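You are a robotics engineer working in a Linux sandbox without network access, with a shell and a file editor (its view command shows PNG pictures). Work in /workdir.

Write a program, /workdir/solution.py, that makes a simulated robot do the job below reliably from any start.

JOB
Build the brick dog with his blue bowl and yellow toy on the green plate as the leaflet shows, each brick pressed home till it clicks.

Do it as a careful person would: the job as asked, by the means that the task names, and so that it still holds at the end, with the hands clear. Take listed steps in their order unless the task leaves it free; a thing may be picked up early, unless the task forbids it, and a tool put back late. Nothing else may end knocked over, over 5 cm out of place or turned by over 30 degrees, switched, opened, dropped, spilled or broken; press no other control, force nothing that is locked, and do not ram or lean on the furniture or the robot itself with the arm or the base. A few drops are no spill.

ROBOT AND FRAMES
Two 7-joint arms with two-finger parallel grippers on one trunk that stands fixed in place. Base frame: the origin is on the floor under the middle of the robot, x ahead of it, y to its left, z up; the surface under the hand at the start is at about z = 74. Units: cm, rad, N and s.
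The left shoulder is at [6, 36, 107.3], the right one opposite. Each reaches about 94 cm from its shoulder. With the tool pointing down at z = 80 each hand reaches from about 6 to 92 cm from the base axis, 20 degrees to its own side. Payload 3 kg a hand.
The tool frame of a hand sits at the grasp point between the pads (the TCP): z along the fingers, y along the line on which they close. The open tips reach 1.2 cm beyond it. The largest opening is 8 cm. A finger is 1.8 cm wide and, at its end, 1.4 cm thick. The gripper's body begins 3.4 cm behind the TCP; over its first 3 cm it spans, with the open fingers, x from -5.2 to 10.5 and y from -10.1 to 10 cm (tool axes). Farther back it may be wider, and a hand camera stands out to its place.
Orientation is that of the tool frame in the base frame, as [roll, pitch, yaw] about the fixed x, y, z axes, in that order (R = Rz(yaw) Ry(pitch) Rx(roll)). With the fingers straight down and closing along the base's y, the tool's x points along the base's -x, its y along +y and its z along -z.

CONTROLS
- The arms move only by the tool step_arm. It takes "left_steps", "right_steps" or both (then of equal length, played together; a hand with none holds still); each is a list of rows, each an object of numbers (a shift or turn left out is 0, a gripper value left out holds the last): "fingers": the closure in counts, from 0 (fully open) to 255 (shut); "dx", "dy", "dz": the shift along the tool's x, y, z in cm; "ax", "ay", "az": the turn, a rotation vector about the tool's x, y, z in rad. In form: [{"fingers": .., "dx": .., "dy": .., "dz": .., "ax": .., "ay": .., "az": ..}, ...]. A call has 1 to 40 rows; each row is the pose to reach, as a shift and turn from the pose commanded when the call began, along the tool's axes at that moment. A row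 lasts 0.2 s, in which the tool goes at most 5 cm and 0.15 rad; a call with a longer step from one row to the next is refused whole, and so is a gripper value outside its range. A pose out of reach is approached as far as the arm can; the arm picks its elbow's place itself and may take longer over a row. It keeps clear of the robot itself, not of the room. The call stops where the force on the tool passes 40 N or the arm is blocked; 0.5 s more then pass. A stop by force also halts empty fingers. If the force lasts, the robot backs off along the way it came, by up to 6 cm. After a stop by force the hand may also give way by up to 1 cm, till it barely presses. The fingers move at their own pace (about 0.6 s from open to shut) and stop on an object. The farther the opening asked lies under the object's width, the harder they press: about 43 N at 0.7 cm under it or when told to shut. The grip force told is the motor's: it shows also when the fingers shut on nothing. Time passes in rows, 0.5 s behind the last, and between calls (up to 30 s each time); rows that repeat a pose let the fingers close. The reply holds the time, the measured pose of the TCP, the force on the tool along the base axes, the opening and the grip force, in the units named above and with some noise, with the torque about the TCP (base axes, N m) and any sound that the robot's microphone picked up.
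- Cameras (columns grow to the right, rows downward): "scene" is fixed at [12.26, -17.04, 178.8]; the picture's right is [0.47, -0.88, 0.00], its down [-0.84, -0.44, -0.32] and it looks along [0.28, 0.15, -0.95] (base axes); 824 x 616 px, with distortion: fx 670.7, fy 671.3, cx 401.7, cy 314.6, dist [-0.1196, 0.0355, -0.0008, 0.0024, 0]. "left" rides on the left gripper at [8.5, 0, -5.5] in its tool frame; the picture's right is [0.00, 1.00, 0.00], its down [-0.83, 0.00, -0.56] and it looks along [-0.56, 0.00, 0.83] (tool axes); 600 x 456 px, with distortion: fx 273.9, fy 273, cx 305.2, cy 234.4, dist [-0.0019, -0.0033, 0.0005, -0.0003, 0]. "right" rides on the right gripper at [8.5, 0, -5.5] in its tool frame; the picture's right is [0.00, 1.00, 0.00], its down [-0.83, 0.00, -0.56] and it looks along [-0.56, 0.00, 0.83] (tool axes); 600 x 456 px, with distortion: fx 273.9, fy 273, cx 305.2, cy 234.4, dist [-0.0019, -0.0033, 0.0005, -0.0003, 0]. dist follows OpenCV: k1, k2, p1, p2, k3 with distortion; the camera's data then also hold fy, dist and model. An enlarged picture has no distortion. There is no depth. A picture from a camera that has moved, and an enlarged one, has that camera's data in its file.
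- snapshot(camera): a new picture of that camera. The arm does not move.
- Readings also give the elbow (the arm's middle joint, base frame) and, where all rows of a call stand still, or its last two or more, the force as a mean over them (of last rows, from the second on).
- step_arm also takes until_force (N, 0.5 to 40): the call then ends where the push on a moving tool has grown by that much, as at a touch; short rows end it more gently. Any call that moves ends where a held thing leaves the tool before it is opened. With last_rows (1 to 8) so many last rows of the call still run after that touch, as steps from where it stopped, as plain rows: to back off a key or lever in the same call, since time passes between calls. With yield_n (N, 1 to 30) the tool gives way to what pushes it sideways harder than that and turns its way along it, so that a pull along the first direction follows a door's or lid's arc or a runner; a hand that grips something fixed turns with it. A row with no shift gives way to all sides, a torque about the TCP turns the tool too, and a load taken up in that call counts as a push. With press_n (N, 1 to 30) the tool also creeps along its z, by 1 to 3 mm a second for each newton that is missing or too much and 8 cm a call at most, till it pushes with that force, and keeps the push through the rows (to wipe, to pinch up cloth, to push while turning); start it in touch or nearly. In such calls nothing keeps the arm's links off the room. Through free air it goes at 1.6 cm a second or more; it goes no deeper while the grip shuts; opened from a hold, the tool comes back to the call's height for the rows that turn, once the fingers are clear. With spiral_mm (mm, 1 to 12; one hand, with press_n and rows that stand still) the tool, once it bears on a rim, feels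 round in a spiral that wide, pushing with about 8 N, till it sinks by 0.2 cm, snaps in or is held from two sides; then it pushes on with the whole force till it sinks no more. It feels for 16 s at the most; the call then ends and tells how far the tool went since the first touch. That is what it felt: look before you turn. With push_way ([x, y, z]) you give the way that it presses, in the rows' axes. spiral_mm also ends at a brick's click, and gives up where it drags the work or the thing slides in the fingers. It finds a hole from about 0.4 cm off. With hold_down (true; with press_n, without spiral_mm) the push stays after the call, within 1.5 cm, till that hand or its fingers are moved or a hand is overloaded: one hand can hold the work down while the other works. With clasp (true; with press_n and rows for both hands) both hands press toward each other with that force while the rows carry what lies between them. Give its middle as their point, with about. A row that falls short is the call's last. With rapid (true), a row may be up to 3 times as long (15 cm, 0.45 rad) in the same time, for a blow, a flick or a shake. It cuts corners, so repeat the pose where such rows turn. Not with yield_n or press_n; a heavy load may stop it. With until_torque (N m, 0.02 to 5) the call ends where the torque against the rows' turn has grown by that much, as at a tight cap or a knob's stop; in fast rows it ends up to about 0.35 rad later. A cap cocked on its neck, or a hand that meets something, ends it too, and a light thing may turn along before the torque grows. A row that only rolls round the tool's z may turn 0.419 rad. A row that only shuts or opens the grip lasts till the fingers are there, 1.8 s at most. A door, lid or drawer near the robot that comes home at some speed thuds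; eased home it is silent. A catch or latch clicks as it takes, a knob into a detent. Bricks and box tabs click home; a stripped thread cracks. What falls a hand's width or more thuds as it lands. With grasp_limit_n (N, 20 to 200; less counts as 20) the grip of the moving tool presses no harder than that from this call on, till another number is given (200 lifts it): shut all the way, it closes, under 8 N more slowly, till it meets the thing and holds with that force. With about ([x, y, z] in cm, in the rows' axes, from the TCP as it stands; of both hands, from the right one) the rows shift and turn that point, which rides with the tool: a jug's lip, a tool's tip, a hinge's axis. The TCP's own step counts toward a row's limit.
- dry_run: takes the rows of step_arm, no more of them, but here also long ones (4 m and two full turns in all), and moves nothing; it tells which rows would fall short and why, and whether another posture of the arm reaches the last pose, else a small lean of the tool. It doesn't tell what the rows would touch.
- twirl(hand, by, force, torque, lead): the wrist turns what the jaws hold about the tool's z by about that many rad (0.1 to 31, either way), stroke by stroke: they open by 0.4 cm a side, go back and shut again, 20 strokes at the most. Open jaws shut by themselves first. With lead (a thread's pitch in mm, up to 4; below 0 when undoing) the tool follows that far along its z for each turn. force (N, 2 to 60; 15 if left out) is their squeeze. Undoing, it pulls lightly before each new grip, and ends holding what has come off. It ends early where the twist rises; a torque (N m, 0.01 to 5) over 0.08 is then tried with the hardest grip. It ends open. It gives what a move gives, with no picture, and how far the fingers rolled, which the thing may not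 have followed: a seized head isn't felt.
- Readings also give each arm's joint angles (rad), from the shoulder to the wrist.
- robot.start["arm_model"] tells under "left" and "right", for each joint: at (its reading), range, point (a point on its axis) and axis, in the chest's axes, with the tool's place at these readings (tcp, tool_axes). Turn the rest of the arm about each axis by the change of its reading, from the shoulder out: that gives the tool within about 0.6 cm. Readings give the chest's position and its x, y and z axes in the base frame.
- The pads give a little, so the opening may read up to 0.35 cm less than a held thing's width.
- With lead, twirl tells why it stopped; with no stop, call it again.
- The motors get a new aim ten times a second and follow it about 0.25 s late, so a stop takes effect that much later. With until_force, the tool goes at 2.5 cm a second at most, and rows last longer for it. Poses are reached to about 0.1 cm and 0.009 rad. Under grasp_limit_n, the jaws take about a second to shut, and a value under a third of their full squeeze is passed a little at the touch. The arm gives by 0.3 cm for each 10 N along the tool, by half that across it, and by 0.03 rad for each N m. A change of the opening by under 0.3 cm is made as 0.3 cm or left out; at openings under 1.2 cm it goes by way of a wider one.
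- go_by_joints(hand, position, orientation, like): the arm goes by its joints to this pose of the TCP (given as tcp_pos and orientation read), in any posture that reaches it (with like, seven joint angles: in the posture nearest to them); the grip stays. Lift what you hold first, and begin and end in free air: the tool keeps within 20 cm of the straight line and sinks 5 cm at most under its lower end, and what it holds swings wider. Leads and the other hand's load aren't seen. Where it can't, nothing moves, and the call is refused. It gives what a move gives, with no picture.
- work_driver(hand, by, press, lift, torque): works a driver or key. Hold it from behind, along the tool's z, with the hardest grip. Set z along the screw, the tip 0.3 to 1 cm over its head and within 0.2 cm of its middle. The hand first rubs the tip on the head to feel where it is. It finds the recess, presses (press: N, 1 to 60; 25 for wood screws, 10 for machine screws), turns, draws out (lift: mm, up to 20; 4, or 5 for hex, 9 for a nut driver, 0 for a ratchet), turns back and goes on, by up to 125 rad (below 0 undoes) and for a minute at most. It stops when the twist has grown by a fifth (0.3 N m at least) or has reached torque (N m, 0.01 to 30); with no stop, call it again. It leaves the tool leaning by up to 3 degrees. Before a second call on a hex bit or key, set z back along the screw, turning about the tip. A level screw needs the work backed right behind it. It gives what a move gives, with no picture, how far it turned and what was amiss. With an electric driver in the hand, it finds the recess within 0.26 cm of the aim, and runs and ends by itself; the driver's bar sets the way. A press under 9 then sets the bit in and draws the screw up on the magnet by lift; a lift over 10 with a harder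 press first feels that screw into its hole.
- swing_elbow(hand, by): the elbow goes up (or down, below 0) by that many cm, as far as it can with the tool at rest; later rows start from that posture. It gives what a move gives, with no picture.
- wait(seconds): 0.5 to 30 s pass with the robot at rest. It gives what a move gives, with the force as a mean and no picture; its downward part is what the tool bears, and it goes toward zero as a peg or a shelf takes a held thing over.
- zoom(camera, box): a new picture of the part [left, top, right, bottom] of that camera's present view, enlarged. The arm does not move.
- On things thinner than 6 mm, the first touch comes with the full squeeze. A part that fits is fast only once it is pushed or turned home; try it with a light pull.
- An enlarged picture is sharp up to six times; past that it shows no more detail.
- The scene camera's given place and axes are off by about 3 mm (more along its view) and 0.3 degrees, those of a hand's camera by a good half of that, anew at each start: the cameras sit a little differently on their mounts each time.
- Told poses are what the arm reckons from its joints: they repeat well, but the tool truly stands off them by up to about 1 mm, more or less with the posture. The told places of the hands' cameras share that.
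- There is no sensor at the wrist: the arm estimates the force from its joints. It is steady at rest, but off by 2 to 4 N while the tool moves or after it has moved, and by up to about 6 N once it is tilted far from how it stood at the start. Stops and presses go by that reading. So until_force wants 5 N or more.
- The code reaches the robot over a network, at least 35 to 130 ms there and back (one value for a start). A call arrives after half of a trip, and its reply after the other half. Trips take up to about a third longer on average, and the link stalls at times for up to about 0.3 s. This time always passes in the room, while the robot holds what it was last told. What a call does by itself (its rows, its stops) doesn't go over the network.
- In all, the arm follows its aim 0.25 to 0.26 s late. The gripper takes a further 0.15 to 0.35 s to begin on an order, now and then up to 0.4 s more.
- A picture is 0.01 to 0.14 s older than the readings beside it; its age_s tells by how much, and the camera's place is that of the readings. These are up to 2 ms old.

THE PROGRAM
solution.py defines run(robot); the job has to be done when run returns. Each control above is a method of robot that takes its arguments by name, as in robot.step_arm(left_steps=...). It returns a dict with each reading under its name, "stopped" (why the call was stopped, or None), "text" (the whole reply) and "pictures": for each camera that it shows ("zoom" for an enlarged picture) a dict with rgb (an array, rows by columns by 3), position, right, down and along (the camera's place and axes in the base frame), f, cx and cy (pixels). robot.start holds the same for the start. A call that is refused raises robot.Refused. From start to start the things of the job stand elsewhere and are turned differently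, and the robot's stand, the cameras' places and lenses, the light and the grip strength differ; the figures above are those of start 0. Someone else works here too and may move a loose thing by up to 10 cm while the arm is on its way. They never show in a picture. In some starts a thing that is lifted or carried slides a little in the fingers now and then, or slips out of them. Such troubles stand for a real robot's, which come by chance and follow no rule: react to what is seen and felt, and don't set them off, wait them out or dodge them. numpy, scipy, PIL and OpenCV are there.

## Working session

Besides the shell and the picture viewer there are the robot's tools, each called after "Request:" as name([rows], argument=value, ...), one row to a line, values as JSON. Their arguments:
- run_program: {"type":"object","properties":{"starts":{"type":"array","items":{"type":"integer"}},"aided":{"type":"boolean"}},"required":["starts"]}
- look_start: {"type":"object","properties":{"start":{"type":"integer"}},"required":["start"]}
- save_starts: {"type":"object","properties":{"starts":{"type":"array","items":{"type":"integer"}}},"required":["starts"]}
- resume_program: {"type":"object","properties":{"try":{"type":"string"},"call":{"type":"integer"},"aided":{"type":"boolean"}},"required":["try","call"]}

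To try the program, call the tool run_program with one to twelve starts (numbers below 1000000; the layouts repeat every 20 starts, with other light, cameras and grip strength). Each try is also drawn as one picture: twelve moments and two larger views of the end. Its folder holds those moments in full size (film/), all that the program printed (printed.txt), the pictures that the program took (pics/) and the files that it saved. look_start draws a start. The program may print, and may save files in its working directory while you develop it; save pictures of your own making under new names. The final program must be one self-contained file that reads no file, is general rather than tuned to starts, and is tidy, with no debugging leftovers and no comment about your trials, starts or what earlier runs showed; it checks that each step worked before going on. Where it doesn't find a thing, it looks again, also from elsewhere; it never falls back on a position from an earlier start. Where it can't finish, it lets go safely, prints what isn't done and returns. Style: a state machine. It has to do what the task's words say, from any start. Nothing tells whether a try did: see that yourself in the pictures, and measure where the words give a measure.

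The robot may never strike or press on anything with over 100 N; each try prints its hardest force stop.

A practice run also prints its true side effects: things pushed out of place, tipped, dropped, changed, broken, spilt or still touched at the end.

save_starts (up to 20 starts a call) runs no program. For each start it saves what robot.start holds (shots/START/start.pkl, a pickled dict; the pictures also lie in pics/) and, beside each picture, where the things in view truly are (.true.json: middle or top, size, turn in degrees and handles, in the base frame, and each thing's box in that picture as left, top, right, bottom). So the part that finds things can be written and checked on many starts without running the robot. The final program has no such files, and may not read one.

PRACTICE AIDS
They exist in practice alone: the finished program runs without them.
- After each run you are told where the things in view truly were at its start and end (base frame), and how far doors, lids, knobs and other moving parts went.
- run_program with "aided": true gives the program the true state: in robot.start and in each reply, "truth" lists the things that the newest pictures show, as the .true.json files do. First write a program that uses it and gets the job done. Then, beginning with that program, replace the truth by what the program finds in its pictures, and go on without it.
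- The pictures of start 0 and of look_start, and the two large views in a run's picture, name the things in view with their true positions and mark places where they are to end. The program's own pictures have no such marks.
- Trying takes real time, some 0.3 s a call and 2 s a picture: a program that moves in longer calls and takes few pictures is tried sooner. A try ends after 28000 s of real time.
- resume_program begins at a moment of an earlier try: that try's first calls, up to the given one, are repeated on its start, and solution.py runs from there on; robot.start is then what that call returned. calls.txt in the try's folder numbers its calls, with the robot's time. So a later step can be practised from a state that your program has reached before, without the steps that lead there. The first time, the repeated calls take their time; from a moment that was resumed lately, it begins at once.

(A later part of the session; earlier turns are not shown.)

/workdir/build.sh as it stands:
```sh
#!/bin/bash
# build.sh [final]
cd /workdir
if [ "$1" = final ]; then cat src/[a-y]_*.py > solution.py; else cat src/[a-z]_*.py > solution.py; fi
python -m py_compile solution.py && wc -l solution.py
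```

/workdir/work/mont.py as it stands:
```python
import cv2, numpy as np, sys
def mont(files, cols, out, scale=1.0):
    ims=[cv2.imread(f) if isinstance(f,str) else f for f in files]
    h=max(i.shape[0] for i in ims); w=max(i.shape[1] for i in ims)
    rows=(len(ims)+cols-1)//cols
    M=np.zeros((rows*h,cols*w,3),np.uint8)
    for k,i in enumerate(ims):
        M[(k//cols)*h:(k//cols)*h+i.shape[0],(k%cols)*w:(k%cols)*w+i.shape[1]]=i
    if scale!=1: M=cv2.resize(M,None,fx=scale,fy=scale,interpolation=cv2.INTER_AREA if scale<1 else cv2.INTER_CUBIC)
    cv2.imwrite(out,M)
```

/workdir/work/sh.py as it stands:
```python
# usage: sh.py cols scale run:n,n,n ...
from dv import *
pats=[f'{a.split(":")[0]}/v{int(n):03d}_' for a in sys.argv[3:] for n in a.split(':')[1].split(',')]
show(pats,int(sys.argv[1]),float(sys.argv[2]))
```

```bash
cd /workdir && cat src/g_arm.py; cat work/t33.py
```

```text
# ---------------------------------------------------------------- the arms

SHOULDERS = {"left": np.array([6.0, 36.0]), "right": np.array([6.0, -36.0])}
WRIST_MIDDLE = {"left": -0.8, "right": 0.8}
WRIST_RANGE, WRIST_HEIGHT = 2.7, 20.7
ROW_SHIFT, ROW_TURN = 3.8, 0.135
# The arm's stiffness in N/cm times its reach in cm, and how far it swerves outward for each cm that it gives.
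STIFFNESS, SWERVE = 1120.0, 0.25
TOUCH = 9.0
# Nearer to the shoulder than this, a hand at the shoulder's height forces the elbow aside.
ELBOW_ROOM = 32.5


class LoadLost(Exception):
    """The part is no longer in the fingers."""


class Stuck(Exception):
    """An arm does not get out of the other's way."""


def line(start, goal, step=ROW_SHIFT):
    """The poses of a straight move, one for each row."""
    change = offset(start, goal)
    count = int(np.ceil(max(np.linalg.norm(change[:3]) / step, np.linalg.norm(change[3:]) / ROW_TURN, 1e-6)))
    return [moved(start, change * (index + 1) / count) for index in range(count)]


class Arm:
    """One arm with its gripper and its camera."""

    def __init__(self, robot, side):
        self.robot, self.side, self.shoulder = robot, side, SHOULDERS[side]
        self.reply = robot.start
        # The pose last commanded, which rows count from, and the variance of what is known of its position.
        self.aim, self.doubt = self.tool, 0.05 ** 2
        self.load = self.table_tint = None
        self.sounds, self.hindered = "", False
        picture = robot.start["pictures"][side]
        self.mount = inverse(self.tool) @ camera_pose(picture)
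        self.lens = View(picture, self.mount)

    @property
    def tool(self):
        turn = Rotation.from_euler("xyz", self.reply[f"{self.side}_orientation"]).as_rotvec()
        return pose_of(self.reply[f"{self.side}_tcp_pos"], turn)

    @property
    def opening(self):
        return self.reply[f"{self.side}_opening"]

    @property
    def wound_up(self):
        """Whether the elbow has swung so far round that the joints may be near their ends."""
        return self.hindered or abs(self.reply[f"{self.side}_joint angles"][2]) > 0.9

    def height_over(self, pose):
        return self.tool[2, 3] - pose[2, 3]

    def points(self):
        """Points all over the hand and what it holds, in the tool's frame."""
        points = hand_points(self.opening)
        if self.load:
            points = np.r_[points, apply(self.load.pose, part_points(self.load.kind))]
        return points

    # ---- reach

    def bearing(self, place):
        return np.arctan2(place[..., 1] - self.shoulder[1], place[..., 0] - self.shoulder[0])

    def wrist_turn(self, tool):
        """How far the last joint stands from the middle of its range."""
        return wrap(heading_of(tool) - self.bearing(tool[:3, 3] - WRIST_HEIGHT * tool[:3, 2]) - WRIST_MIDDLE[self.side])

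    def strain(self, tool):
        """A cost for how near the pose lies to the arm's limits; infinite beyond them."""
        radius = np.linalg.norm((tool[:3, 3] - WRIST_HEIGHT * tool[:3, 2])[:2] - self.shoulder)
        turn = abs(self.wrist_turn(tool))
        if not 25.5 < radius < 79 or turn > WRIST_RANGE:
            return np.inf
        cramped = max(0, 36 - radius) * max(0, abs(wrap(self.wrist_turn(tool) + WRIST_MIDDLE[self.side])) - 2.0)
        return 0.7 * max(0, 31 - radius) + 0.5 * max(0, radius - 68) + 3 * max(0, turn - 2.3) + 0.4 * cramped

    def with_elbow_room(self, tool):
        outward = tool[:2, 3] - self.shoulder
        return shifted(tool, (*(outward * max(0, ELBOW_ROOM / np.linalg.norm(outward) - 1)), 0))

    def reaches(self, poses):
        return "fall short" not in self.robot.dry_run(**{f"{self.side}_steps": self._rows(poses)})["text"]

    # ---- moves

    def _rows(self, poses, opening=None):
        rows = [dict(zip(("dx", "dy", "dz", "ax", "ay", "az"), map(float, offset(self.aim, pose)))) for pose in poses]
        if opening is not None:
            for row in rows:
                row["fingers"] = round(255 * (1 - opening / 8))
        return rows

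    def play(self, poses, opening=None, pushing=False, **options):
        """Goes through the poses, one to a row. Tells whether it got to the last."""
        for first in range(0, len(poses), 20):
            part = poses[first:first + 20]
            self.reply = self.robot.step_arm(**{f"{self.side}_steps": self._rows(part, opening)}, **options)
            self.sounds += str(self.reply.get("heard") or "")
            self.doubt += (0.003 * distance(self.aim, part[-1])) ** 2 + 0.008 ** 2
            self.aim = part[-1]
            error = offset(self.aim, self.tool)
            astray = not pushing and (np.linalg.norm(error[:3]) > 0.8 or np.linalg.norm(error[3:]) > 0.05)
            failed = self.reply["stopped"] or astray
            if failed:
                self.aim, self.doubt = self.tool, 0.05 ** 2
            if self.load and opening is None:
                self._check_grip()
            if failed:
                return False
            if not pushing:
                gain = self.doubt / (self.doubt + 0.03 ** 2)
                self.aim = moved(self.aim, error * np.repeat((gain, 0.2), 3))
                self.doubt *= 1 - gain
        return True

    def _check_grip(self):
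        if "left the tool" in str(self.reply["stopped"]) and self.opening > 0.5:
            self.reply = self.robot.wait(seconds=1.0)
        if self.opening <= 0.5:
            kind, self.load = self.load.kind, None
            raise LoadLost(kind)

    def go(self, goal, step=ROW_SHIFT, opening=None):
        return self.play(line(self.aim, goal, step) + [goal], opening)

    def feel(self, goal, step=0.45):
        """Goes straight to the goal, slowly, and stops at a touch."""
        return self.play(line(self.aim, goal, step), until_force=TOUCH)

    def circle_lightly(self, home):
        """Rests the load on the studs and moves it round a little, so that it finds its way onto them."""
        self.play([raised(home, height) for height in (0.5, 0.25, 0.25)], pushing=True)
        light = raised(home, self.height_over(home) - 0.1)
        ring = [shifted(light, 0.14 * spoke) for spoke in circle(8)]
        self.play(ring + ring[:1] + [light] * 2, pushing=True)

    def bear_down(self, home, force, height):
        """Pushes straight down with about that force, from a touch so high over the pose."""
        outward = home[:2, 3] - self.shoulder
        reach = np.linalg.norm(outward)
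        first, last = self.aim[2, 3] - home[2, 3], height - force * reach / STIFFNESS
        poses = [shifted(home, (*(-SWERVE * max(0, min(height, 0.35) - level) * outward / reach), level))
                 for level in np.linspace(first, last, int(abs(first - last) / 0.2) + 2)[1:]]
        self.play(poses + poses[-1:], pushing=True)

    def set_fingers(self, opening):
        self.play([self.aim], opening)

    def travel(self, goal, room, opening=None):
        """Goes to the goal over whatever is in the way."""
        routes = [self._route(goal, room, bow) for bow in ((0, 9, 18) if room.leaflet is not None else (0,))]
        self.hindered = not self.play(min(routes, key=len), opening)
        return not self.hindered

    def unwind(self, goal):
        """Goes to the goal by the joints, into a posture like the one that the arm began in."""
        self.reply = self.robot.go_by_joints(hand=self.side, position=goal[:3, 3].tolist(),
                                             orientation=Rotation.from_matrix(goal[:3, :3]).as_euler("xyz").tolist(),
                                             like=list(self.robot.start[f"{self.side}_joint angles"]))
        self.aim, self.doubt, self.hindered = self.tool, 0.05 ** 2, False
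        if distance(self.aim, goal) > 3:
            raise Stuck(f"the {self.side} arm is stuck")
        if self.load:
            self._check_grip()

    def _route(self, goal, room, bow):
        """The rows of a way that bows away from the leaflet by so much and rises as far as it has to."""
        start = self.aim
        shares = np.linspace(0, 1, 48)
        places = start[:2, 3] + np.outer(shares, goal[:2, 3] - start[:2, 3])
        if bow:
            places -= bow * np.outer(np.minimum(1, 4 * np.minimum(shares, 1 - shares)), room.leaflet[:2, 0])
            shares = np.clip(2 * shares - 0.5, 0, 1)
        radii = np.linalg.norm(places - self.shoulder, axis=1, keepdims=True)
        places = self.shoulder + (places - self.shoulder) * np.maximum(1, min(31, radii[0, 0], radii[-1, 0]) / radii)
        bearings = self.bearing(places)
        turn = wrap(heading_of(goal) - bearings[-1] - WRIST_MIDDLE[self.side])
        turn -= wrap(heading_of(start) - bearings[0] - WRIST_MIDDLE[self.side])
        headings = heading_of(start) + bearings - bearings[0] + shares * turn
        first, last = (pose_of(turn=(0, 0, -heading_of(pose))) @ shifted(pose, -pose[:3, 3]) for pose in (start, goal))
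        poses = [flat_pose(*place, 0, heading) @ moved(first, share * offset(first, last))
                 for place, heading, share in zip(places, headings, shares)]
        relief, points = Relief(room, places, room.built if room.model is not None else None), self.points()
        needed = np.array([1.2 - relief.gaps(apply(pose, points), 1.6).min() for pose in poses])
        needed = np.maximum(needed, min(start[2, 3], goal[2, 3]))
        needed[0], needed[-1] = max(needed[0], start[2, 3]), max(needed[-1], goal[2, 3])
        lengths = np.array([max(distance(a, b) / ROW_SHIFT, np.linalg.norm(offset(a, b)[3:]) / ROW_TURN)
                            for a, b in zip(poses, poses[1:])])
        marks = np.r_[0, np.cumsum(lengths)]
        heights = (needed - 0.6 * ROW_SHIFT * np.abs(marks[:, None] - marks)).max(1)
        poses = [raised(pose, height) for pose, height in zip(poses, heights)]
        rows = line(start, poses[0]) + [poses[0]] if heights[0] > start[2, 3] + 0.5 else []
        for mark in np.linspace(0, marks[-1], int(np.ceil(marks[-1] + 1e-6)) + 1)[1:]:
            index = min(np.searchsorted(marks, mark, "right") - 1, len(lengths) - 1)
            share = (mark - marks[index]) / max(lengths[index], 1e-9)
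            pose = moved(poses[index], share * offset(poses[index], poses[index + 1]))
            rows += line(rows[-1] if rows else start, pose, 4.8)
        return rows + ([poses[-1]] + line(poses[-1], goal) if heights[-1] > goal[2, 3] + 0.01 else []) + [goal]

    # ---- pictures

    def view(self, points=None):
        """A new picture, enlarged round the points if any are given."""
        if points is None:
            picture = self.robot.snapshot(camera=self.side)["pictures"][self.side]
        else:
            picture = self.robot.zoom(camera=self.side, box=self._box_round(points))["pictures"]["zoom"]
        view = View(picture, self.tool @ self.mount)
        view.tool = self.tool
        return view

    def view_of_load(self):
        """An enlarged picture of the load and of what lies round it."""
        part = apply(self.tool, self.load.outline)
        return self.view(np.concatenate([part + shift for shift in 1.5 * circle(4)]))

    def _box_round(self, points):
        self.lens.pose = self.tool @ self.mount
        size = self.lens.size
        pixels = np.clip(self.lens.project(points), 0, size)
        low, high = pixels.min(0), pixels.max(0)
        half = size / 2 * np.clip(((high - low + 30) / size).max(), 0.2, 1)
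        middle = np.clip((low + high) / 2, half, size - half)
        return [int(round(value)) for value in (*(middle - half), *(middle + half))]

    def block_hand(self, view):
        """Masks out the hand and what it holds."""
        for box in finger_boxes(self.opening):
            view.block(apply(view.tool, box))
        if self.load:
            view.block(apply(view.tool, self.load.outline), int(0.15 * view.scale_at(view.tool[:3, 3])) + 1)
        return view

    def learn_camera(self, view, seen, true):
        """Where a thing is seen off its true pose, the camera sits off its told place: this takes out half of that."""
        before = self.mount
        self.mount = moved(before, 0.5 * offset(view.pose, true @ inverse(seen) @ view.pose))
        view.pose = view.tool @ self.mount
        if self.load:
            self.load = self.load._replace(pose=self.mount @ inverse(before) @ self.load.pose)


from dv import *
v=loadv('026_start6/v088',True); R=v.room; R.block_surroundings(v); t=Tints(v,v.d['tint']); kind=STEPS[5].kind
R.things=[th for th in R.things if not (th.kind is None or not th.upright or th.kind==kind and R.on_model(th))]
import os
if os.path.exists('p6.npy'): P=np.load('p6.npy')
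else: P=R.fallen(t,kind,t.filled,[]).pose; np.save('p6.npy',P)
print(inverse(R.model)@P); print(list(closings(kind,P,2)))
rel=Relief(R,P[:3,3],5); G=list(grips(kind,P,2)); print(len(G))
out=[]
for c,tool,load in G:
    pts=apply(tool,hand_points(load.width+.8)); g=rel.gaps(pts,.2); i=g.argmin()
    out.append((g.min(),c,load.pose[0,3],load.width,hand_points(load.width+.8)[i],apply(inverse(R.model),pts[i])))
for o in sorted(out,key=lambda o:-o[0])[:6]: print(*[np.round(x,2) for x in o])
```

```bash
cd /workdir && sed -n 1,330p src/i_job.py
```

```text
# ---------------------------------------------------------------- the job

class State(Enum):
    SURVEY = auto()
    CHOOSE = auto()
    SEARCH = auto()
    RECOVER = auto()
    SCAN = auto()
    APPROACH = auto()
    GRASP = auto()
    CARRY = auto()
    HAND_OVER = auto()
    SET_DOWN = auto()
    ALIGN = auto()
    PRESS = auto()
    RESEAT = auto()
    FIRM_UP = auto()
    VERIFY = auto()
    FINISH = auto()
    GIVE_UP = auto()
    DONE = auto()


class SceneChanged(Exception):
    """The plate or the leaflet is not where it was."""


# Where the left hand surveys the table from, as x, y, z and heading; the right hand stands opposite.
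OUTER_VIEWS = ((36, 54, 108, 0.0), (42, 50, 110, -0.5), (34, 58, 106, 0.3))
INNER_VIEWS = ((36, 18, 108, 0.0), (41, 22, 112, 0.3), (33, 24, 106, -0.35))
PATIENCE = 70
HARDEST = 33.0
# How far, along the camera's way, the tries to press a part home stand off the measured seat.
DITHER = (0.0, 0.0, 0.09, -0.09)


class Job:
    def __init__(self, robot):
        self.robot = robot
        self.arms = [Arm(robot, side) for side in SHOULDERS]
        self.room = Room()
        self.arm = self.thing = self.grasp_plan = self.quarter = None
        # The kind of part that has fallen, the tool poses that did not work out, and the steps to press on again.
        self.lost, self.refused, self.loose = None, [], []
        self.tries = Counter()
        self.trouble = ""

    def run(self):
        state = State.SURVEY
        while state is not State.DONE:
            self.tries["states"] += 1
            if self.tries["states"] == PATIENCE:
                state = self.fail("too many tries")
            state = self.attend(state)

    def attend(self, state):
        try:
            return getattr(self, state.name.lower())()
        except SceneChanged:
            return State.SURVEY
        except LoadLost as loss:
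            self.lost = loss.args[0]
            print(f"The {name_of(self.lost)} has slipped out of the fingers.")
            return State.RECOVER
        except (Stuck, self.robot.Refused) as trouble:
            return State.DONE if state is State.GIVE_UP else self.fail(str(trouble))

    def fail(self, trouble):
        self.trouble = trouble
        return State.GIVE_UP

    @property
    def step(self):
        return STEPS[self.room.built]

    # ---- looking

    def tints(self, arm, points=None):
        view = arm.block_hand(arm.view(points))
        self.room.block_surroundings(view)
        return Tints(view, arm.table_tint)

    def look(self, arm, kind=None):
        """Brings the map up to date with all that the hand's camera shows."""
        tints = self.tints(arm)
        agreement, area = colour_agreement(tints, self.room.model, self.room.built)
        if area > 40 and agreement < 0.7:
            self.follow_model(arm, tints)
        for patch, scale in self.room.unexplained(tints):
            lump = lump_of(tints.view, patch)
            if patch.sum() > 150 * scale ** 2 or self.room.inset(lump.centre) < 1.0:
                continue
            if tints.view.shows_whole(patch):
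                self.examine(arm, lump, kind)
            else:
                self.room.add(lump)

    def examine(self, arm, thing, kind=None):
        """What an enlarged picture shows in the thing's place. A part of the given kind is looked for in any tilt."""
        room = self.room
        tints = self.tints(arm, np.concatenate([thing.outline + shift for shift in 1.8 * circle(4)]))
        wanted = tints.view.silhouette(thing.outline) > 0
        found = room.read(tints, wanted)
        there = best_of([part for part in found if np.linalg.norm((part.centre - thing.centre)[:2]) < 2.5], 0)
        if kind and not (there and there.upright and there.score > CERTAIN and not room.on_model(there)):
            fallen = room.fallen(tints, kind, wanted, [thing, there] if there else [thing])
            if fallen and (there is None or fallen.score > there.score + 0.04):
                room.things = [other for other in room.things if other not in (thing, there)]
                room.add(fallen)
                return [fallen]
        return found

    def follow_model(self, arm, tints):
        """Finds the model anew in the hand's present view, enlarged if it is far off."""
        room = self.room
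        outline = model_shape(room.built).outline
        fit = find_model(tints, room.built, room.model)
        if fit is not None and tints.view.scale_at(fit.pose[:3, 3]) < 11:
            tints = self.tints(arm, apply(fit.pose, outline * 1.15))
            fit = find_model(tints, room.built)
        if fit is None:
            raise SceneChanged
        if distance(fit.pose, room.model) > 1 and tints.view.shows(tints.view.project(apply(fit.pose, outline))).mean() < 0.55:
            raise SceneChanged
        room.model = fit.pose

    def measure_load(self, view=None):
        """Finds out how the part sits in the fingers. Tells whether the picture shows that plainly."""
        arm = self.arm
        view = view or arm.view(apply(arm.tool, np.r_[arm.load.outline, arm.load.outline + [0, 0, 0.8]]))
        fit = fit_load(view, arm.load)
        if fit.support > 0.5:
            arm.load = arm.load._replace(pose=inverse(view.tool) @ fit.pose)
        if fit.support > 0.75 and arm.load.ready:
            arm.learn_camera(view, fit.pose, shifted(fit.pose, -arm.load.pose[1, 3] * view.tool[:3, 1]))
        return fit.support > 0.5

    def sight(self):
        """Measures the part and the model in the same pictures. Tells whether both are where they were thought."""
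        arm, room = self.arm, self.room
        close = arm.view_of_load()
        if not self.measure_load(close) or not arm.load.ready:
            return False
        fit = fit_model([arm.block_hand(view) for view in (close, arm.view())], room.built, room.model, 0.2)
        if fit.support < 0.3 or distance(fit.pose, room.model) > 0.45:
            return False
        room.model = fit.pose
        return True

    # ---- moving

    def lookout(self, arm, views, round_=0):
        x, y, z, heading = views[round_ % len(views)]
        side = np.sign(arm.shoulder[1])
        return hand_pose((x, side * y, z), side * heading)

    def hover(self, arm, tool, opening=None):
        """Takes the hand to that pose, or as far over it as it takes to be clear of everything."""
        points = hand_points(opening) if opening else arm.points()
        lack = -Relief(self.room, tool[:3, 3], self.room.built).gaps(apply(tool, points), 1.2).min()
        return arm.travel(raised(tool, max(0, lack + 0.5)), self.room, opening)

    def is_refused(self, arm, tool):
        return any(arm is other and np.abs(offset(pose, tool) * np.repeat((0.1, 1), 3)).max() < 0.12
                   for other, pose in self.refused)

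    def park(self, arm):
        """Takes the hand to its own side of the table, and unwinds the arm if need be."""
        pose = self.lookout(arm, OUTER_VIEWS)
        if distance(arm.aim, pose) > 1 and not arm.travel(pose, self.room):
            arm.go(raised(arm.with_elbow_room(arm.aim), max(0, TABLE + 20 - arm.aim[2, 3])))
        if arm.wound_up:
            arm.unwind(pose)

    def take_over(self, arm):
        """Gives the table to one arm; the other waits at its side."""
        for other in sorted(self.arms, key=lambda other: other is not self.arm):
            if other is not arm or arm.wound_up:
                self.park(other)
        self.arm = arm

    def let_go(self, spare):
        arm = self.arm
        arm.set_fingers(min(8.0, arm.opening + 0.13 + spare))
        arm.load = None

    def lift_off(self):
        """Lifts the load off the model. Where it has caught on the studs and takes them along, it is set back."""
        arm, room, start = self.arm, self.room, self.arm.aim
        underside = (arm.tool @ arm.load.pose)[:3, 3]
        arm.go(raised(start, 0.8), 0.3)
        caught = has_risen(arm.block_hand(arm.view_of_load()), room.model, room.built, underside, 0.8)
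        arm.go(raised(start, 0 if caught else 4.0), 0.3 if caught else 1.4)
        return not caught

    # ---- states

    def survey(self):
        """Finds the table, the leaflet, the plate and the loose parts from four places."""
        room, round_ = self.room, self.tries["survey"]
        self.tries["survey"] += 1
        if round_ > 4:
            return self.fail("the green plate is not to be found")
        all_tints = []
        for views in (OUTER_VIEWS, INNER_VIEWS):
            for arm in sorted(self.arms, key=lambda arm: arm is not self.arm):
                if not arm.travel(self.lookout(arm, views, round_), room):
                    self.park(arm)
            for arm in self.arms:
                all_tints.append(Tints(arm.block_hand(arm.view())))
                arm.table_tint = all_tints[-1].table_tint
        plan = Plan(all_tints)
        room.table, leaflet = plan.table(), plan.leaflet()
        room.leaflet = room.leaflet if leaflet is None else leaflet
        for tints in all_tints:
            room.block_surroundings(tints.view)
        tints = max((Tints(tints.view) for tints in all_tints), key=lambda tints: tints.of("green").sum())
        fit = find_model(tints, room.built)
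        if fit is None or room.leaflet is None and round_ < 2:
            return State.SURVEY
        room.model = fit.pose
        nearest = min(self.arms, key=lambda arm: distance(arm.aim, room.model))
        self.follow_model(nearest, self.tints(nearest))
        for arm in self.arms:
            self.look(arm)
        for arm in self.arms:
            self.park(arm)
            self.look(arm)
        return State.CARRY if self.arm and self.arm.load else State.CHOOSE

    def choose(self):
        """Picks the part for the next step, or first one that is in the way or that the growing dog would shut in."""
        room = self.room
        if room.built == len(STEPS):
            return State.FINISH
        wanted = [thing for thing in room.things if thing.kind == self.step.kind]
        for things in ([thing for thing in room.things if thing.kind and room.on_model(thing)], self.shut_in(), wanted):
            options = [(grasp, thing) for thing in things if thing.placed for grasp in [self.best_grasp(thing)] if grasp]
            if options:
                self.grasp_plan, self.thing = min(options, key=lambda option: option[0].cost + 0.02 * distance(
                    option[1].pose, room.model))
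                return State.APPROACH
        return State.SEARCH

    def shut_in(self):
        """The parts that are easy to take now but will not be once the next part is on the model."""
        room = self.room
        for thing in room.things:
            later = [count for count in range(room.built + 1, len(STEPS)) if STEPS[count].kind == thing.kind]
            if thing.upright and later and thing.kind != self.step.kind and distance(thing.pose, room.model) < 22:
                now, soon, then = (min((grasp.cost for grasp in grasps(room, self.arms, thing, count, 0)), default=99)
                                   for count in (room.built, room.built + 1, later[-1]))
                if then > 5 and soon > max(now + 1, 2.5):
                    yield thing

    def best_grasp(self, thing):
        best = None
        for variety in (0, 1, 2) if thing.upright else (2,):
            found = []
            for grasp in grasps(self.room, self.arms, thing, self.room.built, variety, self.is_refused):
                relay = grasp.load.ready and thing.kind == self.step.kind and not self.can_seat(grasp.arm, grasp.load)
                turn = abs(grasp.arm.wrist_turn(grasp.tool) - grasp.arm.wrist_turn(grasp.arm.aim))
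                found.append(grasp._replace(cost=grasp.cost + DETOUR * relay + 0.15 * turn + 0.3 * (grasp.arm is not self.arm)))
            best = min(found, key=lambda grasp: grasp.cost, default=None)
            if best and (best.cost < 5 or variety):
                break
        return best

    def can_seat(self, arm, load):
        ways = seatings(self.room, arm, load)
        return bool(ways) and (ways[0][0] < 3.5 or arm is self.builder())

    def builder(self):
        """The arm that gets at the plate best."""
        return min(self.arms, key=lambda arm: abs(np.linalg.norm(self.room.model[:2, 3] - arm.shoulder) - 48))

    def search(self):
        """Looks for the part that is needed: closely at all that is in doubt, on the model, and over the whole table."""
        room, kind = self.room, self.step.kind
        doubtful = [thing for thing in room.things
                    if not thing.inspected and (not thing.upright or not thing.placed or room.surplus(thing.kind) > 0)]
        if not doubtful:
            if self.tries["scan"] < 4:
                self.lost = kind
                return State.SCAN
            if self.tries["survey"] > 3:
                return self.fail(f"no {name_of(kind)} is to be had")
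            room.things, self.tries["scan"] = [], 0
            self.refused.clear()
            return State.SURVEY
        thing = max(doubtful, key=lambda thing: (thing.kind == kind, room.inset(thing.centre) > 2.5))
        thing.inspected = True
        places = [hand_pose(thing.centre * [1, 1, 0] - 3 * way + [0, 0, max(TABLE + 12, thing.centre[2] + 8)],
                            np.arctan2(way[1], way[0])) for way in circle(8)]
        if self.look_from(places, thing):
            for found in self.examine(self.arm, thing, kind):
                found.inspected = True
        return State.CHOOSE

    def look_from(self, places, thing=None):
        """Looks from the handiest of these poses that shows the thing. Tells whether one was in reach."""
        def cost(option):
            arm, tool = option
            hidden = self.room.hidden_share(thing, (tool @ arm.mount)[:3, 3]) if thing else 0
            return arm.strain(tool) + (arm is not self.arm) + 0.1 * abs(arm.wrist_turn(tool)) + 8 * hidden

        arm, tool = min(product(self.arms, places), key=cost)
        if arm.strain(tool) == np.inf:
            return False
        self.take_over(arm)
        self.hover(arm, tool)
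        self.look(arm)
        return True

    def recover(self):
        """Looks for a part that has fallen or has been moved, on the table round the hand."""
        arm, room = self.arm, self.room
        known = room.surplus(self.lost)
        self.tries["scan"] = 0
        self.hang_down()
        above = hand_pose((*arm.aim[:2, 3], TABLE + 18), heading_of(arm.aim))
        self.take_over(arm)
        self.hover(arm, arm.with_elbow_room(above))
        self.look(arm, self.lost)
        return State.CHOOSE if room.surplus(self.lost) > known else State.SCAN

    def scan(self):
        """Looks for a fallen part on and round the model, from one side after another."""
        room, turn = self.room, (1, 3, 0, 2)[self.tries["scan"]] * np.pi / 2
        self.tries["scan"] += 1
```

```bash
cd /workdir && sed -n 330,640p src/i_job.py; cat src/z_dev.py
```

```text
        self.tries["scan"] += 1
        known = room.surplus(self.lost)
        if self.look_from([hand_pose((*room.model[:2, 3], TABLE + 17), yaw_of(room.model) + turn)]):
            tints = self.tints(self.arm, apply(room.model, model_shape(room.built).outline * 1.3))
            room.model = fit_model([tints.view], room.built, room.model, 0.3).pose
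            part = room.fallen(tints, self.lost, tints.filled, [thing for thing in room.things if not thing.placed])
            if part and not any(thing.placed and distance(thing.pose, part.pose) < 2 for thing in room.things):
                room.add(part)
                part.inspected = False
                return State.CHOOSE
        return State.CHOOSE if room.surplus(self.lost) > known or self.tries["scan"] == 4 else State.SCAN

    def approach(self):
        """Brings the hand over the part and looks at it closely."""
        plan, thing = self.grasp_plan, self.thing
        self.take_over(plan.arm)
        above = hand_pose(plan.tool[:3, 3] + [0, 0, HOVER], heading_of(plan.tool))
        if not self.hover(plan.arm, plan.arm.with_elbow_room(above), plan.opening):
            self.refused.append((plan.arm, plan.tool))
            return State.CHOOSE
        self.look(plan.arm)
        if thing in self.room.things and self.room.hidden_share(thing, (plan.arm.tool @ plan.arm.mount)[:3, 3]) > 0.35:
            return State.GRASP
        found = [other for other in self.examine(plan.arm, thing, thing.kind) if other.kind == thing.kind and other.placed]
        if not found:
            if thing in self.room.things:
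                self.room.things.remove(thing)
            self.refused.append((plan.arm, plan.tool))
            self.lost = thing.kind
            return State.RECOVER if self.room.surplus(thing.kind) < 0 else State.CHOOSE
        self.thing = min(found, key=lambda other: distance(other.pose, thing.pose))
        self.thing.inspected = True
        self.grasp_plan = self.best_grasp(self.thing)
        if self.grasp_plan is None:
            return State.CHOOSE
        near = self.grasp_plan.arm is plan.arm and distance(plan.tool, self.grasp_plan.tool) < 1.5
        if near and abs(wrap(heading_of(self.grasp_plan.tool) - heading_of(plan.tool))) < 0.35:
            return State.GRASP
        self.tries["approach"] += 1
        return State.GRASP if self.tries["approach"] % 3 == 0 else State.APPROACH

    def grasp(self):
        """Goes down on the part, takes it and makes sure that it came along."""
        plan, room = self.grasp_plan, self.room
        arm, closing = plan.arm, plan.tool[:3, 1]
        over = shifted(plan.tool, 3 * ([0, 0, 1] - closing[2] * closing))
        top = raised(over, HOVER - 4)
        self.take_over(arm)
        there = distance(arm.aim, top) < 2.5 and np.linalg.norm(offset(arm.aim, top)[3:]) < 0.35
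        if not (there or self.hover(arm, top, plan.opening)) or not arm.reaches([over, plan.tool]):
            self.refused.append((arm, plan.tool))
            return State.CHOOSE
        arm.play(line(arm.aim, top) + line(top, over, 1.5), plan.opening)
        arm.feel(plan.tool)
        if distance(arm.tool, plan.tool) < 0.3:
            arm.set_fingers(0.0)
        squared = plan.load._replace(pose=squared_up(plan.load.pose))
        if not squared.width - 0.45 < arm.opening < plan.load.width + 0.1:
            arm.set_fingers(plan.opening)
            arm.play(line(arm.aim, over, 1.5) + line(over, top))
            self.tries["missed"] += 1
            if self.tries["missed"] > 1:
                self.refused.append((arm, plan.tool))
            if self.thing.upright and not room.on_model(self.thing):
                return State.APPROACH
            self.thing.score, self.thing.inspected = 0.0, False
            return State.SEARCH
        room.things.remove(self.thing)
        arm.load = squared if arm.opening < squared.width else plan.load
        if not room.on_model(self.thing):
            arm.go(raised(over, 1.0), 1.4)
        elif not self.lift_off():
            seat = apply(room.model, seat_of(self.step))
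            if self.thing.kind == self.step.kind and np.linalg.norm(self.thing.pose[:3, 3] - seat) < 0.8:
                return self.release(False)
            self.let_go(RELEASE)
            arm.go(top)
            return self.fail(f"the {name_of(self.thing.kind)} is stuck on the wrong studs")
        return State.CARRY if self.measure_load() else State.SET_DOWN

    def carry(self):
        """Takes the part over its seat, unless it cannot go straight onto the model."""
        arm, room = self.arm, self.room
        self.take_over(arm)
        if arm.load.upside_down:
            return State.HAND_OVER
        if arm.load.kind != self.step.kind or not arm.load.ready or not self.can_seat(arm, arm.load):
            return State.SET_DOWN
        self.quarter = seatings(room, arm, arm.load)[0][1]
        if not arm.travel(raised(self.seated(), 6.0), room):
            self.tries["carry"] += 1
            return State.CARRY if self.tries["carry"] % 2 else State.SET_DOWN
        tints = self.tints(arm)
        before = room.model
        self.follow_model(arm, tints)
        if distance(before, room.model) > 1.5 or abs(wrap(yaw_of(before) - yaw_of(room.model))) > 0.2:
            self.look(arm)
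            return State.CARRY
        seen = inverse(tints.view.pose) @ room.model
        arm.learn_camera(tints.view, room.model, levelled(room.model))
        room.model = tints.view.pose @ seen
        return State.ALIGN

    def seated(self):
        """The tool's pose with the part on its seat."""
        return seat_pose(self.room.model, self.step, self.quarter) @ inverse(self.arm.load.pose)

    def hand_over(self):
        """Turns a part over: the other hand takes it from the side of its studs."""
        giver, taker = sorted(self.arms, key=lambda arm: arm is not self.arm)
        ways = handovers(giver, taker)
        if not ways:
            return State.SET_DOWN
        give, plan = ways[0]
        held = inverse(give @ giver.load.pose) @ plan.tool
        for arm, tool, opening in ((giver, give, None), (taker, moved(plan.tool, (0, 0, -APART, 0, 0, 0)), plan.opening)):
            arm.travel(hanging(arm, tool), self.room, opening)
            if not arm.reaches(line(arm.aim, tool)[-40:]) or not arm.go(tool):
                self.hang_down()
                return State.SET_DOWN
        self.measure_load()
        take = giver.tool @ giver.load.pose @ held
        taker.go(moved(take, (0, 0, -3, 0, 0, 0)), 1.5)
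        if taker.feel(take):
            taker.set_fingers(0.0)
        if abs(taker.opening - plan.load.width) < 0.45:
            self.let_go(1.6)
            self.arm, taker.load = taker, plan.load
        else:
            taker.set_fingers(plan.opening)
        self.hang_down()
        return State.CARRY if self.arm is taker and self.measure_load() else State.SET_DOWN

    def hang_down(self):
        """Draws back the hands that point at each other, the empty one first, and points them down again."""
        for arm in sorted(self.arms, key=lambda arm: arm.load is not None):
            if arm.aim[2, 2] > -0.6:
                back = moved(arm.aim, (0, 0, -APART, 0, 0, 0))
                down = hand_pose(hanging(arm, back)[:3, 3], heading_of(hanging(arm, back)))
                arm.play(line(arm.aim, back, 1.5) + line(back, down) + [down])

    def set_down(self):
        """Puts the part on a free spot of the table, as upright as it can."""
        arm, room = self.arm, self.room
        self.take_over(arm)
        tool = free_spot(room, arm, self.builder(), self.is_refused)
        if tool is None:
            return self.fail("no free spot on the table")
        if not arm.travel(raised(tool, 5.0), room) or not arm.reaches([tool]):
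            self.refused.append((arm, tool))
            return State.SET_DOWN
        self.look(arm)
        self.measure_load()
        spot = free_spot(room, arm, self.builder(), self.is_refused)
        if spot is None or distance(spot, tool) > 1.5 or np.linalg.norm(offset(spot, tool)[3:]) > 0.3:
            return State.SET_DOWN
        arm.go(raised(spot, 2.8))
        arm.feel(raised(spot, 0.05))
        pose = arm.tool @ arm.load.pose
        room.add(part_at(arm.load.kind, levelled(pose) if arm.load.rights_itself else pose))
        self.let_go(1.6)
        arm.go(raised(arm.aim, HOVER), 2.4)
        return State.CHOOSE

    def align(self):
        """Holds the part just over the studs and measures it against the model."""
        arm, room = self.arm, self.room
        self.tries["align"] += 1
        if not self.measure_load() or not arm.load.ready or self.tries["align"] % 5 == 0:
            return State.SET_DOWN
        goal = shifted(self.seated(), 0.3 * room.model[:3, :3] @ sidestep(room.built) + [0, 0, 1.1])
        if arm.aim[2, 3] > goal[2, 3] + 2.5:
            arm.go(raised(goal, 2.0), 1.2)
        if not arm.feel(goal) or not self.sight():
            return State.CARRY if self.lift_off() else self.release(False)
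        if arm.height_over(self.seated()) < 0.7:
            arm.go(raised(arm.aim, 1.0))
            return State.ALIGN
        return State.PRESS

    def press(self):
        """Sets the part on its studs and presses it home."""
        arm = self.arm
        seated = moved(self.seated(), (DITHER[self.tries["press"] % len(DITHER)], 0, 0, 0, 0, 0))
        self.tries["press"] += 1
        arm.sounds = ""
        arm.go(raised(seated, 0.7), 0.2)
        arm.circle_lightly(seated)
        height = self.press_home(seated, self.room.built, arm.height_over(seated))
        if "pop" in arm.sounds and self.room.built == NOSE:
            self.loose = [SNOUT]
        if "click" in arm.sounds and height < 0.2:
            return self.release("pop" not in arm.sounds)
        return State.RESEAT

    def press_home(self, home, count, height):
        """Presses down on that step's part from a touch at that height, no harder than its studs call for.

        Gives the height at which the part is left.
        """
        arm = self.arm
        force, stalls = 2.5 + 3.0 * len(studs_under(count)), 0
        while stalls < 2 and "pop" not in arm.sounds and not ("click" in arm.sounds and height < 0.2):
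            arm.bear_down(home, min(HARDEST, 1.25 * force) if stalls and count != NOSE else force, height)
            before, height = height, arm.height_over(home)
            stalls += before - height < 0.06 or height < -0.3
        arm.play([raised(home, height - 0.03)] * 2, pushing=True)
        return height

    def release(self, firm):
        """Leaves the part on its seat. Unless it is known to be firm, it is to be pressed on again."""
        if self.loose or not firm:
            self.loose.append(self.room.built)
        self.let_go(RELEASE)
        self.arm.go(raised(self.arm.aim, HOVER), 2.4)
        return State.FIRM_UP if self.loose else State.VERIFY

    def reseat(self):
        """The part stands on the studs. That tells its height, and with it the picture tells its place exactly."""
        arm = self.arm
        worn_out = self.tries["press"] % len(DITHER) == 0
        if not self.loose and self.sight():
            height = arm.height_over(self.seated())
            if height < 0.17:
                return self.release(False)
            if not worn_out:
                if abs(height - STUD_HEIGHT) < 0.2:
                    ray = arm.load.pose[:3, 3] - arm.mount[:3, 3]
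                    arm.load = arm.load._replace(pose=shifted(arm.load.pose, 0.8 * ray * (height - STUD_HEIGHT) / ray[2]))
                arm.go(raised(arm.aim, 0.5), 0.25)
                return State.PRESS
        if not self.lift_off():
            return self.release(False)
        return State.FIRM_UP if self.loose else State.SET_DOWN if worn_out else State.CARRY

    def firm_up(self):
        """Presses on a part that has not clicked or has come loose: with the load, or else with the shut fingertips."""
        arm, room, count = self.arm, self.room, self.loose.pop(0)
        top = studs_under(count).mean(0) + [0, 0, STEPS[count].kind.height + STUD_HEIGHT]
        if arm.load:
            home = room.model @ flat_pose(*top, self.quarter * np.pi / 2) @ inverse(arm.load.pose)
        else:
            home = hand_pose(apply(room.model, top + [0, 0, FINGERTIP]), heading_of(arm.aim))
        arm.sounds = ""
        arm.go(raised(home, HOVER - 2), opening=None if arm.load else 0.0)
        arm.go(raised(home, 1.0), 1.0)
        height = self.press_home(home, count, STUD_HEIGHT)
        if "pop" in arm.sounds and count == NOSE:
            self.loose = [SNOUT]
        arm.go(raised(home, HOVER - 2), 2.4)
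        if self.loose or arm.load:
            return State.FIRM_UP if self.loose else State.CARRY
        arm.set_fingers(2 * PITCH + RELEASE)
        if count == room.built and height > 0.25 and "click" not in arm.sounds:
            self.lost = self.step.kind
            return State.RECOVER
        return State.VERIFY

    def verify(self):
        """Makes sure that the part has stayed on its seat."""
        arm, room = self.arm, self.room
        tints = self.tints(arm)
        if presence(tints.view, fit_model([tints.view], room.built, room.model, 0.3).pose, room.built) < -0.05:
            self.lost = self.step.kind
            print(f"The {name_of(self.lost)} has not stayed on.")
            return State.RECOVER
        print(f"{room.built + 1} of {len(STEPS)}: the {name_of(self.step.kind)} is home.")
        room.built += 1
        self.tries.clear()
        self.refused.clear()
        self.follow_model(arm, tints)
        return State.CHOOSE

    def finish(self):
        self.take_over(None)
        print("The dog, his bowl and his toy are built.")
        return State.DONE

    def give_up(self):
        print(f"Not done, since {self.trouble}. Still to go on: "
              + ", ".join(name_of(step.kind) for step in STEPS[self.room.built:]) + ".")
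        arm = self.arm
        for _ in range(3):
            if arm and arm.load:
                self.attend(State.SET_DOWN)
        if arm and arm.load:
            arm.feel(raised(arm.aim, TABLE - arm.aim[2, 3]))
            self.let_go(RELEASE)
            arm.go(raised(arm.aim, HOVER))
        self.take_over(None)
        return State.DONE


def run(robot):
    Job(robot).run()


# ================================================================ development only
import pickle as _pk, time as _time, traceback as _tb
np.set_printoptions(precision=2, suppress=True, linewidth=200)
STOP_AT = 99
DROPS = 0.0
_log = open("log.txt", "w", buffering=1)
_S = {"n": 0, "t": 0, "state": ""}
def L(*a): print("%6.1f" % _S["t"], *a, file=_log)
_print = print
def print(*a, **k):
    if k: return _print(*a, **k)
    L('PRINT', *a)
    if 'is home' not in a[0] and 'slipped' not in a[0]: _print(*a)
def _wrap(owner, name, after):
    get = owner.get if isinstance(owner, dict) else lambda n: getattr(owner, n)
    f = get(name)
    def g(*a, **k):
        r = f(*a, **k); after(r, *a, **k); return r
    if isinstance(owner, dict): owner[name] = g
    else: setattr(owner, name, g)
def _p(T): return "[%.2f %.2f %.2f y%.1f]" % (*T[:3, 3], np.degrees(yaw_of(T)))
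def _o(o): return "mm%s mrad%s" % (np.round(o[:3] * 10, 1), np.round(o[3:] * 1000).astype(int))
def _play(r, arm, poses, opening=None, pushing=False, **k):
    q = arm.reply; _S["t"] = q["t"]
    L("   ", arm.side[0], len(poses), "rows ->", np.round(poses[-1][:3, 3], 2), "h%.0f" % np.degrees(heading_of(poses[-1])), "err", _o(offset(poses[-1], arm.tool)), "F", q[arm.side + "_wrist_force"],
      "o", arm.opening, "j%.1f/%.1f/%.1f" % tuple(q[arm.side + "_joint angles"][i] for i in (2, 4, 6)), q.get("heard") or "", q["stopped"] or "", "" if r else "FALSE", "until" if k else "")
_wrap(Arm, "play", _play)
def _view(v, arm, points=None):
    _S["n"] += 1; job = _S["job"]; room = job.room
    name = "v%03d_%d_%s%s" % (_S["n"], room.built, _S["state"], "" if points is None else "_z")
    cv2.imwrite(name + ".png", v.rgb[..., ::-1])
    _pk.dump(dict(f=v.focal, middle=v.middle, told=v.pose, correction=np.eye(4), tool=v.tool, opening=arm.opening, side=arm.side, tint=arm.table_tint,
                  load=arm.load and (tuple(arm.load.kind), arm.load.pose), built=room.built, model=room.model, table=room.table, leaflet=room.leaflet, quarter=job.quarter,
                  things=[(t.kind and tuple(t.kind), t.pose, t.outline) for t in room.things]), open(name + ".pkl", "wb"))
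    L("    pic", name)
_wrap(Arm, "view", _view)
_wrap(Arm, "unwind", lambda r, arm, *a: L("    UNWIND", arm.side, arm.reply[arm.side + "_joint angles"]))
_wrap(Arm, "reaches", lambda r, *a: r or L("    dry run: falls short"))
_wrap(Arm, "learn_camera", lambda r, arm, *a: L("    mount", np.round(arm.mount[:3, 3], 2), np.round(Rotation.from_matrix(arm.mount[:3, :3]).as_rotvec() * 1000)))
_wrap(Room, "add", lambda r, room, t: L("    +", name_of(t.kind) if t.kind else "lump %s" % np.ptp(t.outline, axis=0)[:2], _p(t.pose), "%.2f" % t.score, "" if t.upright or not t.kind else "TUMBLED up%s" % np.round(t.pose[:3, 2], 2), "" if r else "(not added)"))
_wrap(globals(), "fit_load", lambda r, view, l: L("    load", _o(offset(view.tool @ l.pose, r.pose)), "sup %.2f" % r.support, "in hand", np.round((inverse(view.tool) @ r.pose)[:3, 3], 2)))
_wrap(globals(), "fit_model", lambda r, views, n, g, reach: L("    model", _p(r.pose), _o(offset(g, r.pose)), "sup %.2f" % r.support))
_wrap(globals(), "find_model", lambda r, tints, n, known=None: L("    found", r and (_p(r.pose), "agree %.2f area %.0f" % colour_agreement(tints, r.pose, n))))
_wrap(globals(), "has_risen", lambda r, *a: L("    risen", r))
_wrap(Room, "fallen", lambda r, room, tints, kind, *a: L("    fallen?", name_of(kind), r and (_p(r.pose), "up%s" % np.round(r.pose[:3, 2], 2), "%.2f" % r.score)))
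_carry = Job.carry
def carry(self):
    arm, room = self.arm, self.room
    rng = _S.setdefault("rng", np.random.default_rng(int(1e4 * abs(arm.mount[0, 3] * 1e3)) % 2 ** 31))
    if DROPS and ("drop", room.built) not in _S and arm.load.ready and self.can_seat(arm, arm.load):
        _S["drop", room.built] = True
        if rng.random() < DROPS:
            self.take_over(arm)
            place = apply(room.model, (rng.uniform(-10.5, 10.5), rng.uniform(-5.5, 5.5), 0))
            tool = seat_pose(room.model, self.step, seatings(room, arm, arm.load)[0][1]) @ inverse(arm.load.pose)
            tool = hand_pose((*place[:2], TABLE + 3), heading_of(tool) + rng.uniform(-0.6, 0.6))
            way = rng.normal(size=3) * [1, 1, 0]; way *= rng.uniform(0, 3.5) / np.linalg.norm(way)
            rows = [shifted(tool, k * way) for k in range(-3, 3)]
            lack = max(-Relief(room, place, room.built).gaps(apply(p, arm.points()), 1.6).min() for p in rows)
            rows = [raised(p, max(0, lack) + rng.uniform(0.5, 5)) for p in rows[:1]] * 1 + rows[1:]
            rows = [raised(p, rows[0][2, 3] - p[2, 3]) for p in rows]
            if max(arm.strain(p) for p in rows) < 5:
                arm.travel(rows[0], room)
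                L("    DROP", name_of(arm.load.kind), "at", np.round(apply(inverse(room.model), rows[3][:3, 3]), 1), "speed %.0f" % (5 * np.linalg.norm(way)))
                kind, arm.load = arm.load.kind, None
                steps = arm._rows(rows[1:])
                for k, row in enumerate(steps):
                    if k: row["fingers"] = max(0, round(255 * (1 - (arm.opening + 1.5) / 8)))
                arm.reply = self.robot.step_arm(**{arm.side + "_steps": steps}); arm.aim = rows[-1]
                arm.set_fingers(0.0)
                raise LoadLost(kind)
    return _carry(self)
Job.carry = carry
_attend = Job.attend
def attend(self, state):
    _S["job"], _S["state"] = self, state.name
    if self.room.built >= STOP_AT: return State.DONE
    t = _time.process_time()
    L(state.name, self.room.built, name_of(self.step.kind) if self.room.built < len(STEPS) else "")
    try: new = _attend(self, state)
    except Exception:
        L(_tb.format_exc()); raise
    if state is State.CHOOSE and new is State.APPROACH:
        g = self.grasp_plan; L("    plan", g.arm.side, name_of(g.load.kind), "cost %.1f" % g.cost, "ready", g.load.ready, "cpu %.1f" % (_time.process_time() - t))
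    if state is State.SURVEY: L("    things", Counter(name_of(t.kind) if t.kind else "lump" for t in self.room.things), "leaflet", self.room.leaflet is not None and _p(self.room.leaflet))
    return new
Job.attend = attend
_run = run
def run(robot):
    if "left" not in robot.start.get("pictures", {}) or "right" not in robot.start.get("pictures", {}):
        pics = {s: robot.snapshot(camera=s) for s in SHOULDERS}
        robot.start["pictures"] = {s: pics[s]["pictures"][s] for s in SHOULDERS}
    _run(robot)
```

```bash
cd /workdir && ./build.sh && cd work && cat dv.py | head -60 && python t33.py && cat t32.py && cat ed.py
```

```text
2275 solution.py
import glob,pickle,sys
_src=''.join(open(f).read() for f in sorted(glob.glob('/workdir/src/[a-y]_*.py')))
open('/workdir/work/_all.py','w').write(_src)
exec(compile(_src,'/workdir/work/_all.py','exec'),globals())
from mont import mont
np.set_printoptions(precision=3,suppress=True,linewidth=160)
def toolpose(r,h):
    T=np.eye(4);T[:3,:3]=Rotation.from_euler('xyz',r[h+'_orientation']).as_matrix();T[:3,3]=r[h+'_tcp_pos'];return T
def load(f,fingers=True):
    p,r=pickle.load(open(f,'rb')); v=View(p,camera_pose(p))
    h=min(('left','right'),key=lambda h:np.linalg.norm(np.array(r[h+'_tcp_pos'])-v.eye))
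    v.tool=toolpose(r,h); v.hand=h; v.opening=r[h+'_opening']
    if fingers:
        for b in finger_boxes(v.opening): v.block(apply(v.tool,b))
    return v
def draw(v,items,k=1,gamma=0.7,blocked=True):
    im=(255*(v.rgb[...,::-1]/255.)**gamma).astype(np.uint8)
    im=cv2.resize(im,None,fx=k,fy=k,interpolation=cv2.INTER_CUBIC)
    if blocked:
        cs,_=cv2.findContours(cv2.resize(v.blocked,None,fx=k,fy=k,interpolation=cv2.INTER_NEAREST),cv2.RETR_LIST,cv2.CHAIN_APPROX_NONE); cv2.drawContours(im,cs,-1,(255,0,255),1)
    for shape,pose in items:
        e=Edges(v,shape,pose,most=4000)
        if not len(e.points): continue
        px,_=e.project(pose); ag=e.agreement(pose)
        for p,a in zip(px,ag): cv2.circle(im,tuple(np.round(((p+.5)*k-.5)*8).astype(int)),8,(0,int(255*min(1,a*1.5)),int(255*min(1,2-2*a))),-1,cv2.LINE_AA,3)
    return im
def kindof(t): return t and Kind(*t)
def loadv(pat,blockload=False):
    f=sorted(glob.glob('/workdir/runs/'+pat+'*.pkl'))[0]
    d=pickle.load(open(f,'rb')); rgb=cv2.imread(f[:-4]+'.png')[...,::-1]; T=d['told']
    v=View(dict(rgb=rgb,f=d['f'],cx=d['middle'][0],cy=d['middle'][1],right=T[:3,0],down=T[:3,1],along=T[:3,2],position=T[:3,3]),T@d['correction'])
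    v.tool=d['tool'];v.d=d;v.name=f.split('/')[-2][4:]+' '+f.split('/')[-1][:-4]
    for b in finger_boxes(d['opening']): v.block(apply(v.tool,b))
    v.load=d['load'] and Load(Kind(*d['load'][0]),d['load'][1])
    R=v.room=Room();R.table,R.leaflet,R.model,R.built=d['table'],d['leaflet'],d['model'],d['built']
    R.things=[Thing(kindof(k),p,o) for k,p,o in d['things']]
    if blockload and v.load: v.block(apply(v.tool@v.load.pose,part_shape(v.load.kind).outline),int(0.15*v.scale_at(v.tool[:3,3]))+1)
    return v
def show(pats,cols=3,scale=1,over=True,gamma=.6,out='m0.png'):
    ims=[]
    for p in pats:
        v=loadv(p);items=[]
        if over and v.load: items.append((part_shape(v.load.kind),v.tool@v.load.pose))
        im=draw(v,items,gamma=gamma,blocked=False);cv2.putText(im,v.name,(4,16),0,.55,(0,255,255),1,cv2.LINE_AA);ims.append(im)
    mont(ims,cols,'/workdir/work/'+out,scale)
[[-0.926  0.02   0.378  7.987]
 [-0.283 -0.7   -0.656  0.457]
 [ 0.251 -0.714  0.653  2.755]
 [ 0.     0.     0.     1.   ]]
[(array([ 0.222,  0.873, -0.435]), 1, np.float64(0.34450693094863877)), (array([-0.222, -0.873,  0.435]), 1, np.float64(0.34450693094863877)), (array([-0.217,  0.874,  0.435]), 2, np.float64(0.2632062860046232)), (array([ 0.217, -0.874, -0.435]), 2, np.float64(0.2632062860046232))]
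4
-1.99 24.83 -2.38 4.71 [-0.9  -4.15  1.2 ] [ 6.6  -3.83  1.1 ]
-2.2 18.01 -0.11 4.71 [-0.9   4.15  1.2 ] [ 7.31 -3.39  0.88]
-2.2 18.01 0.11 4.71 [-0.9  -4.15  1.2 ] [ 9.11 -3.33  0.88]
-2.7 22.5 -0.12 4.71 [-0.9  -4.15  1.2 ] [ 8.62 -3.1   0.38]
from dv import *
import time
class R_: pass
def arms(v):
    out=[]
    for s in SHOULDERS:
        a=Arm.__new__(Arm); a.side=s; a.shoulder=SHOULDERS[s]; out.append(a)
    return out
for a in sys.argv[1:]:
    run,n,step=a.split(':')
    v=loadv('%s/v%03d_'%(run,int(n)),True); R=v.room; R.block_surroundings(v); t=Tints(v,v.d['tint']); kind=STEPS[int(step)].kind
    R.things=[th for th in R.things if not (th.kind is None or not th.upright or th.kind==kind and R.on_model(th))]
    p=R.fallen(t,kind,t.filled,[]); t0=time.time()
    gs=grasps(R,arms(v),p,R.built,2)
    print(a,'%.2f'%p.score,len(gs),'%.1fs'%(time.time()-t0))
    for g in gs[:2]: print('   %.1f'%g.cost,g.arm.side,'at',apply(inverse(R.model),g.tool[:3,3]).round(1),'z',g.tool[:3,2].round(2),'y',(R.model[:3,:3].T@g.tool[:3,1]).round(2),'open %.1f bite %.2f'%(g.opening,g.load.bite),g.load.pose[:3,3].round(1))
for k in KINDS:
    g=[x for x in grips(k,flat_pose(50,0,74,0),0)]; print(name_of(k),len(g),'%.2f %.2f'%(g[0][0],g[0][2].bite),end='; ')
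def sub(path, old, new):
    path='/workdir/src/'+path; s=open(path).read()
    assert s.count(old)==1, (path, s.count(old), old[:70])
    open(path,'w').write(s.replace(old,new))
def between(path, first, last, new):
    """replace from the start of `first` up to (not including) `last`"""
    path='/workdir/src/'+path; s=open(path).read()
    assert s.count(first)==1, (path, s.count(first), first)
    i=s.index(first); j=len(s) if last is None else s.index(last,i+1)
    open(path,'w').write(s[:i]+new+s[j:])
```

```bash
cd /workdir/work && python sh.py 2 1.0 026_start6:88 && ls -la m0.png
```

```text
-rw-r--r-- 1 agent agent 384111 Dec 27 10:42 m0.png
```

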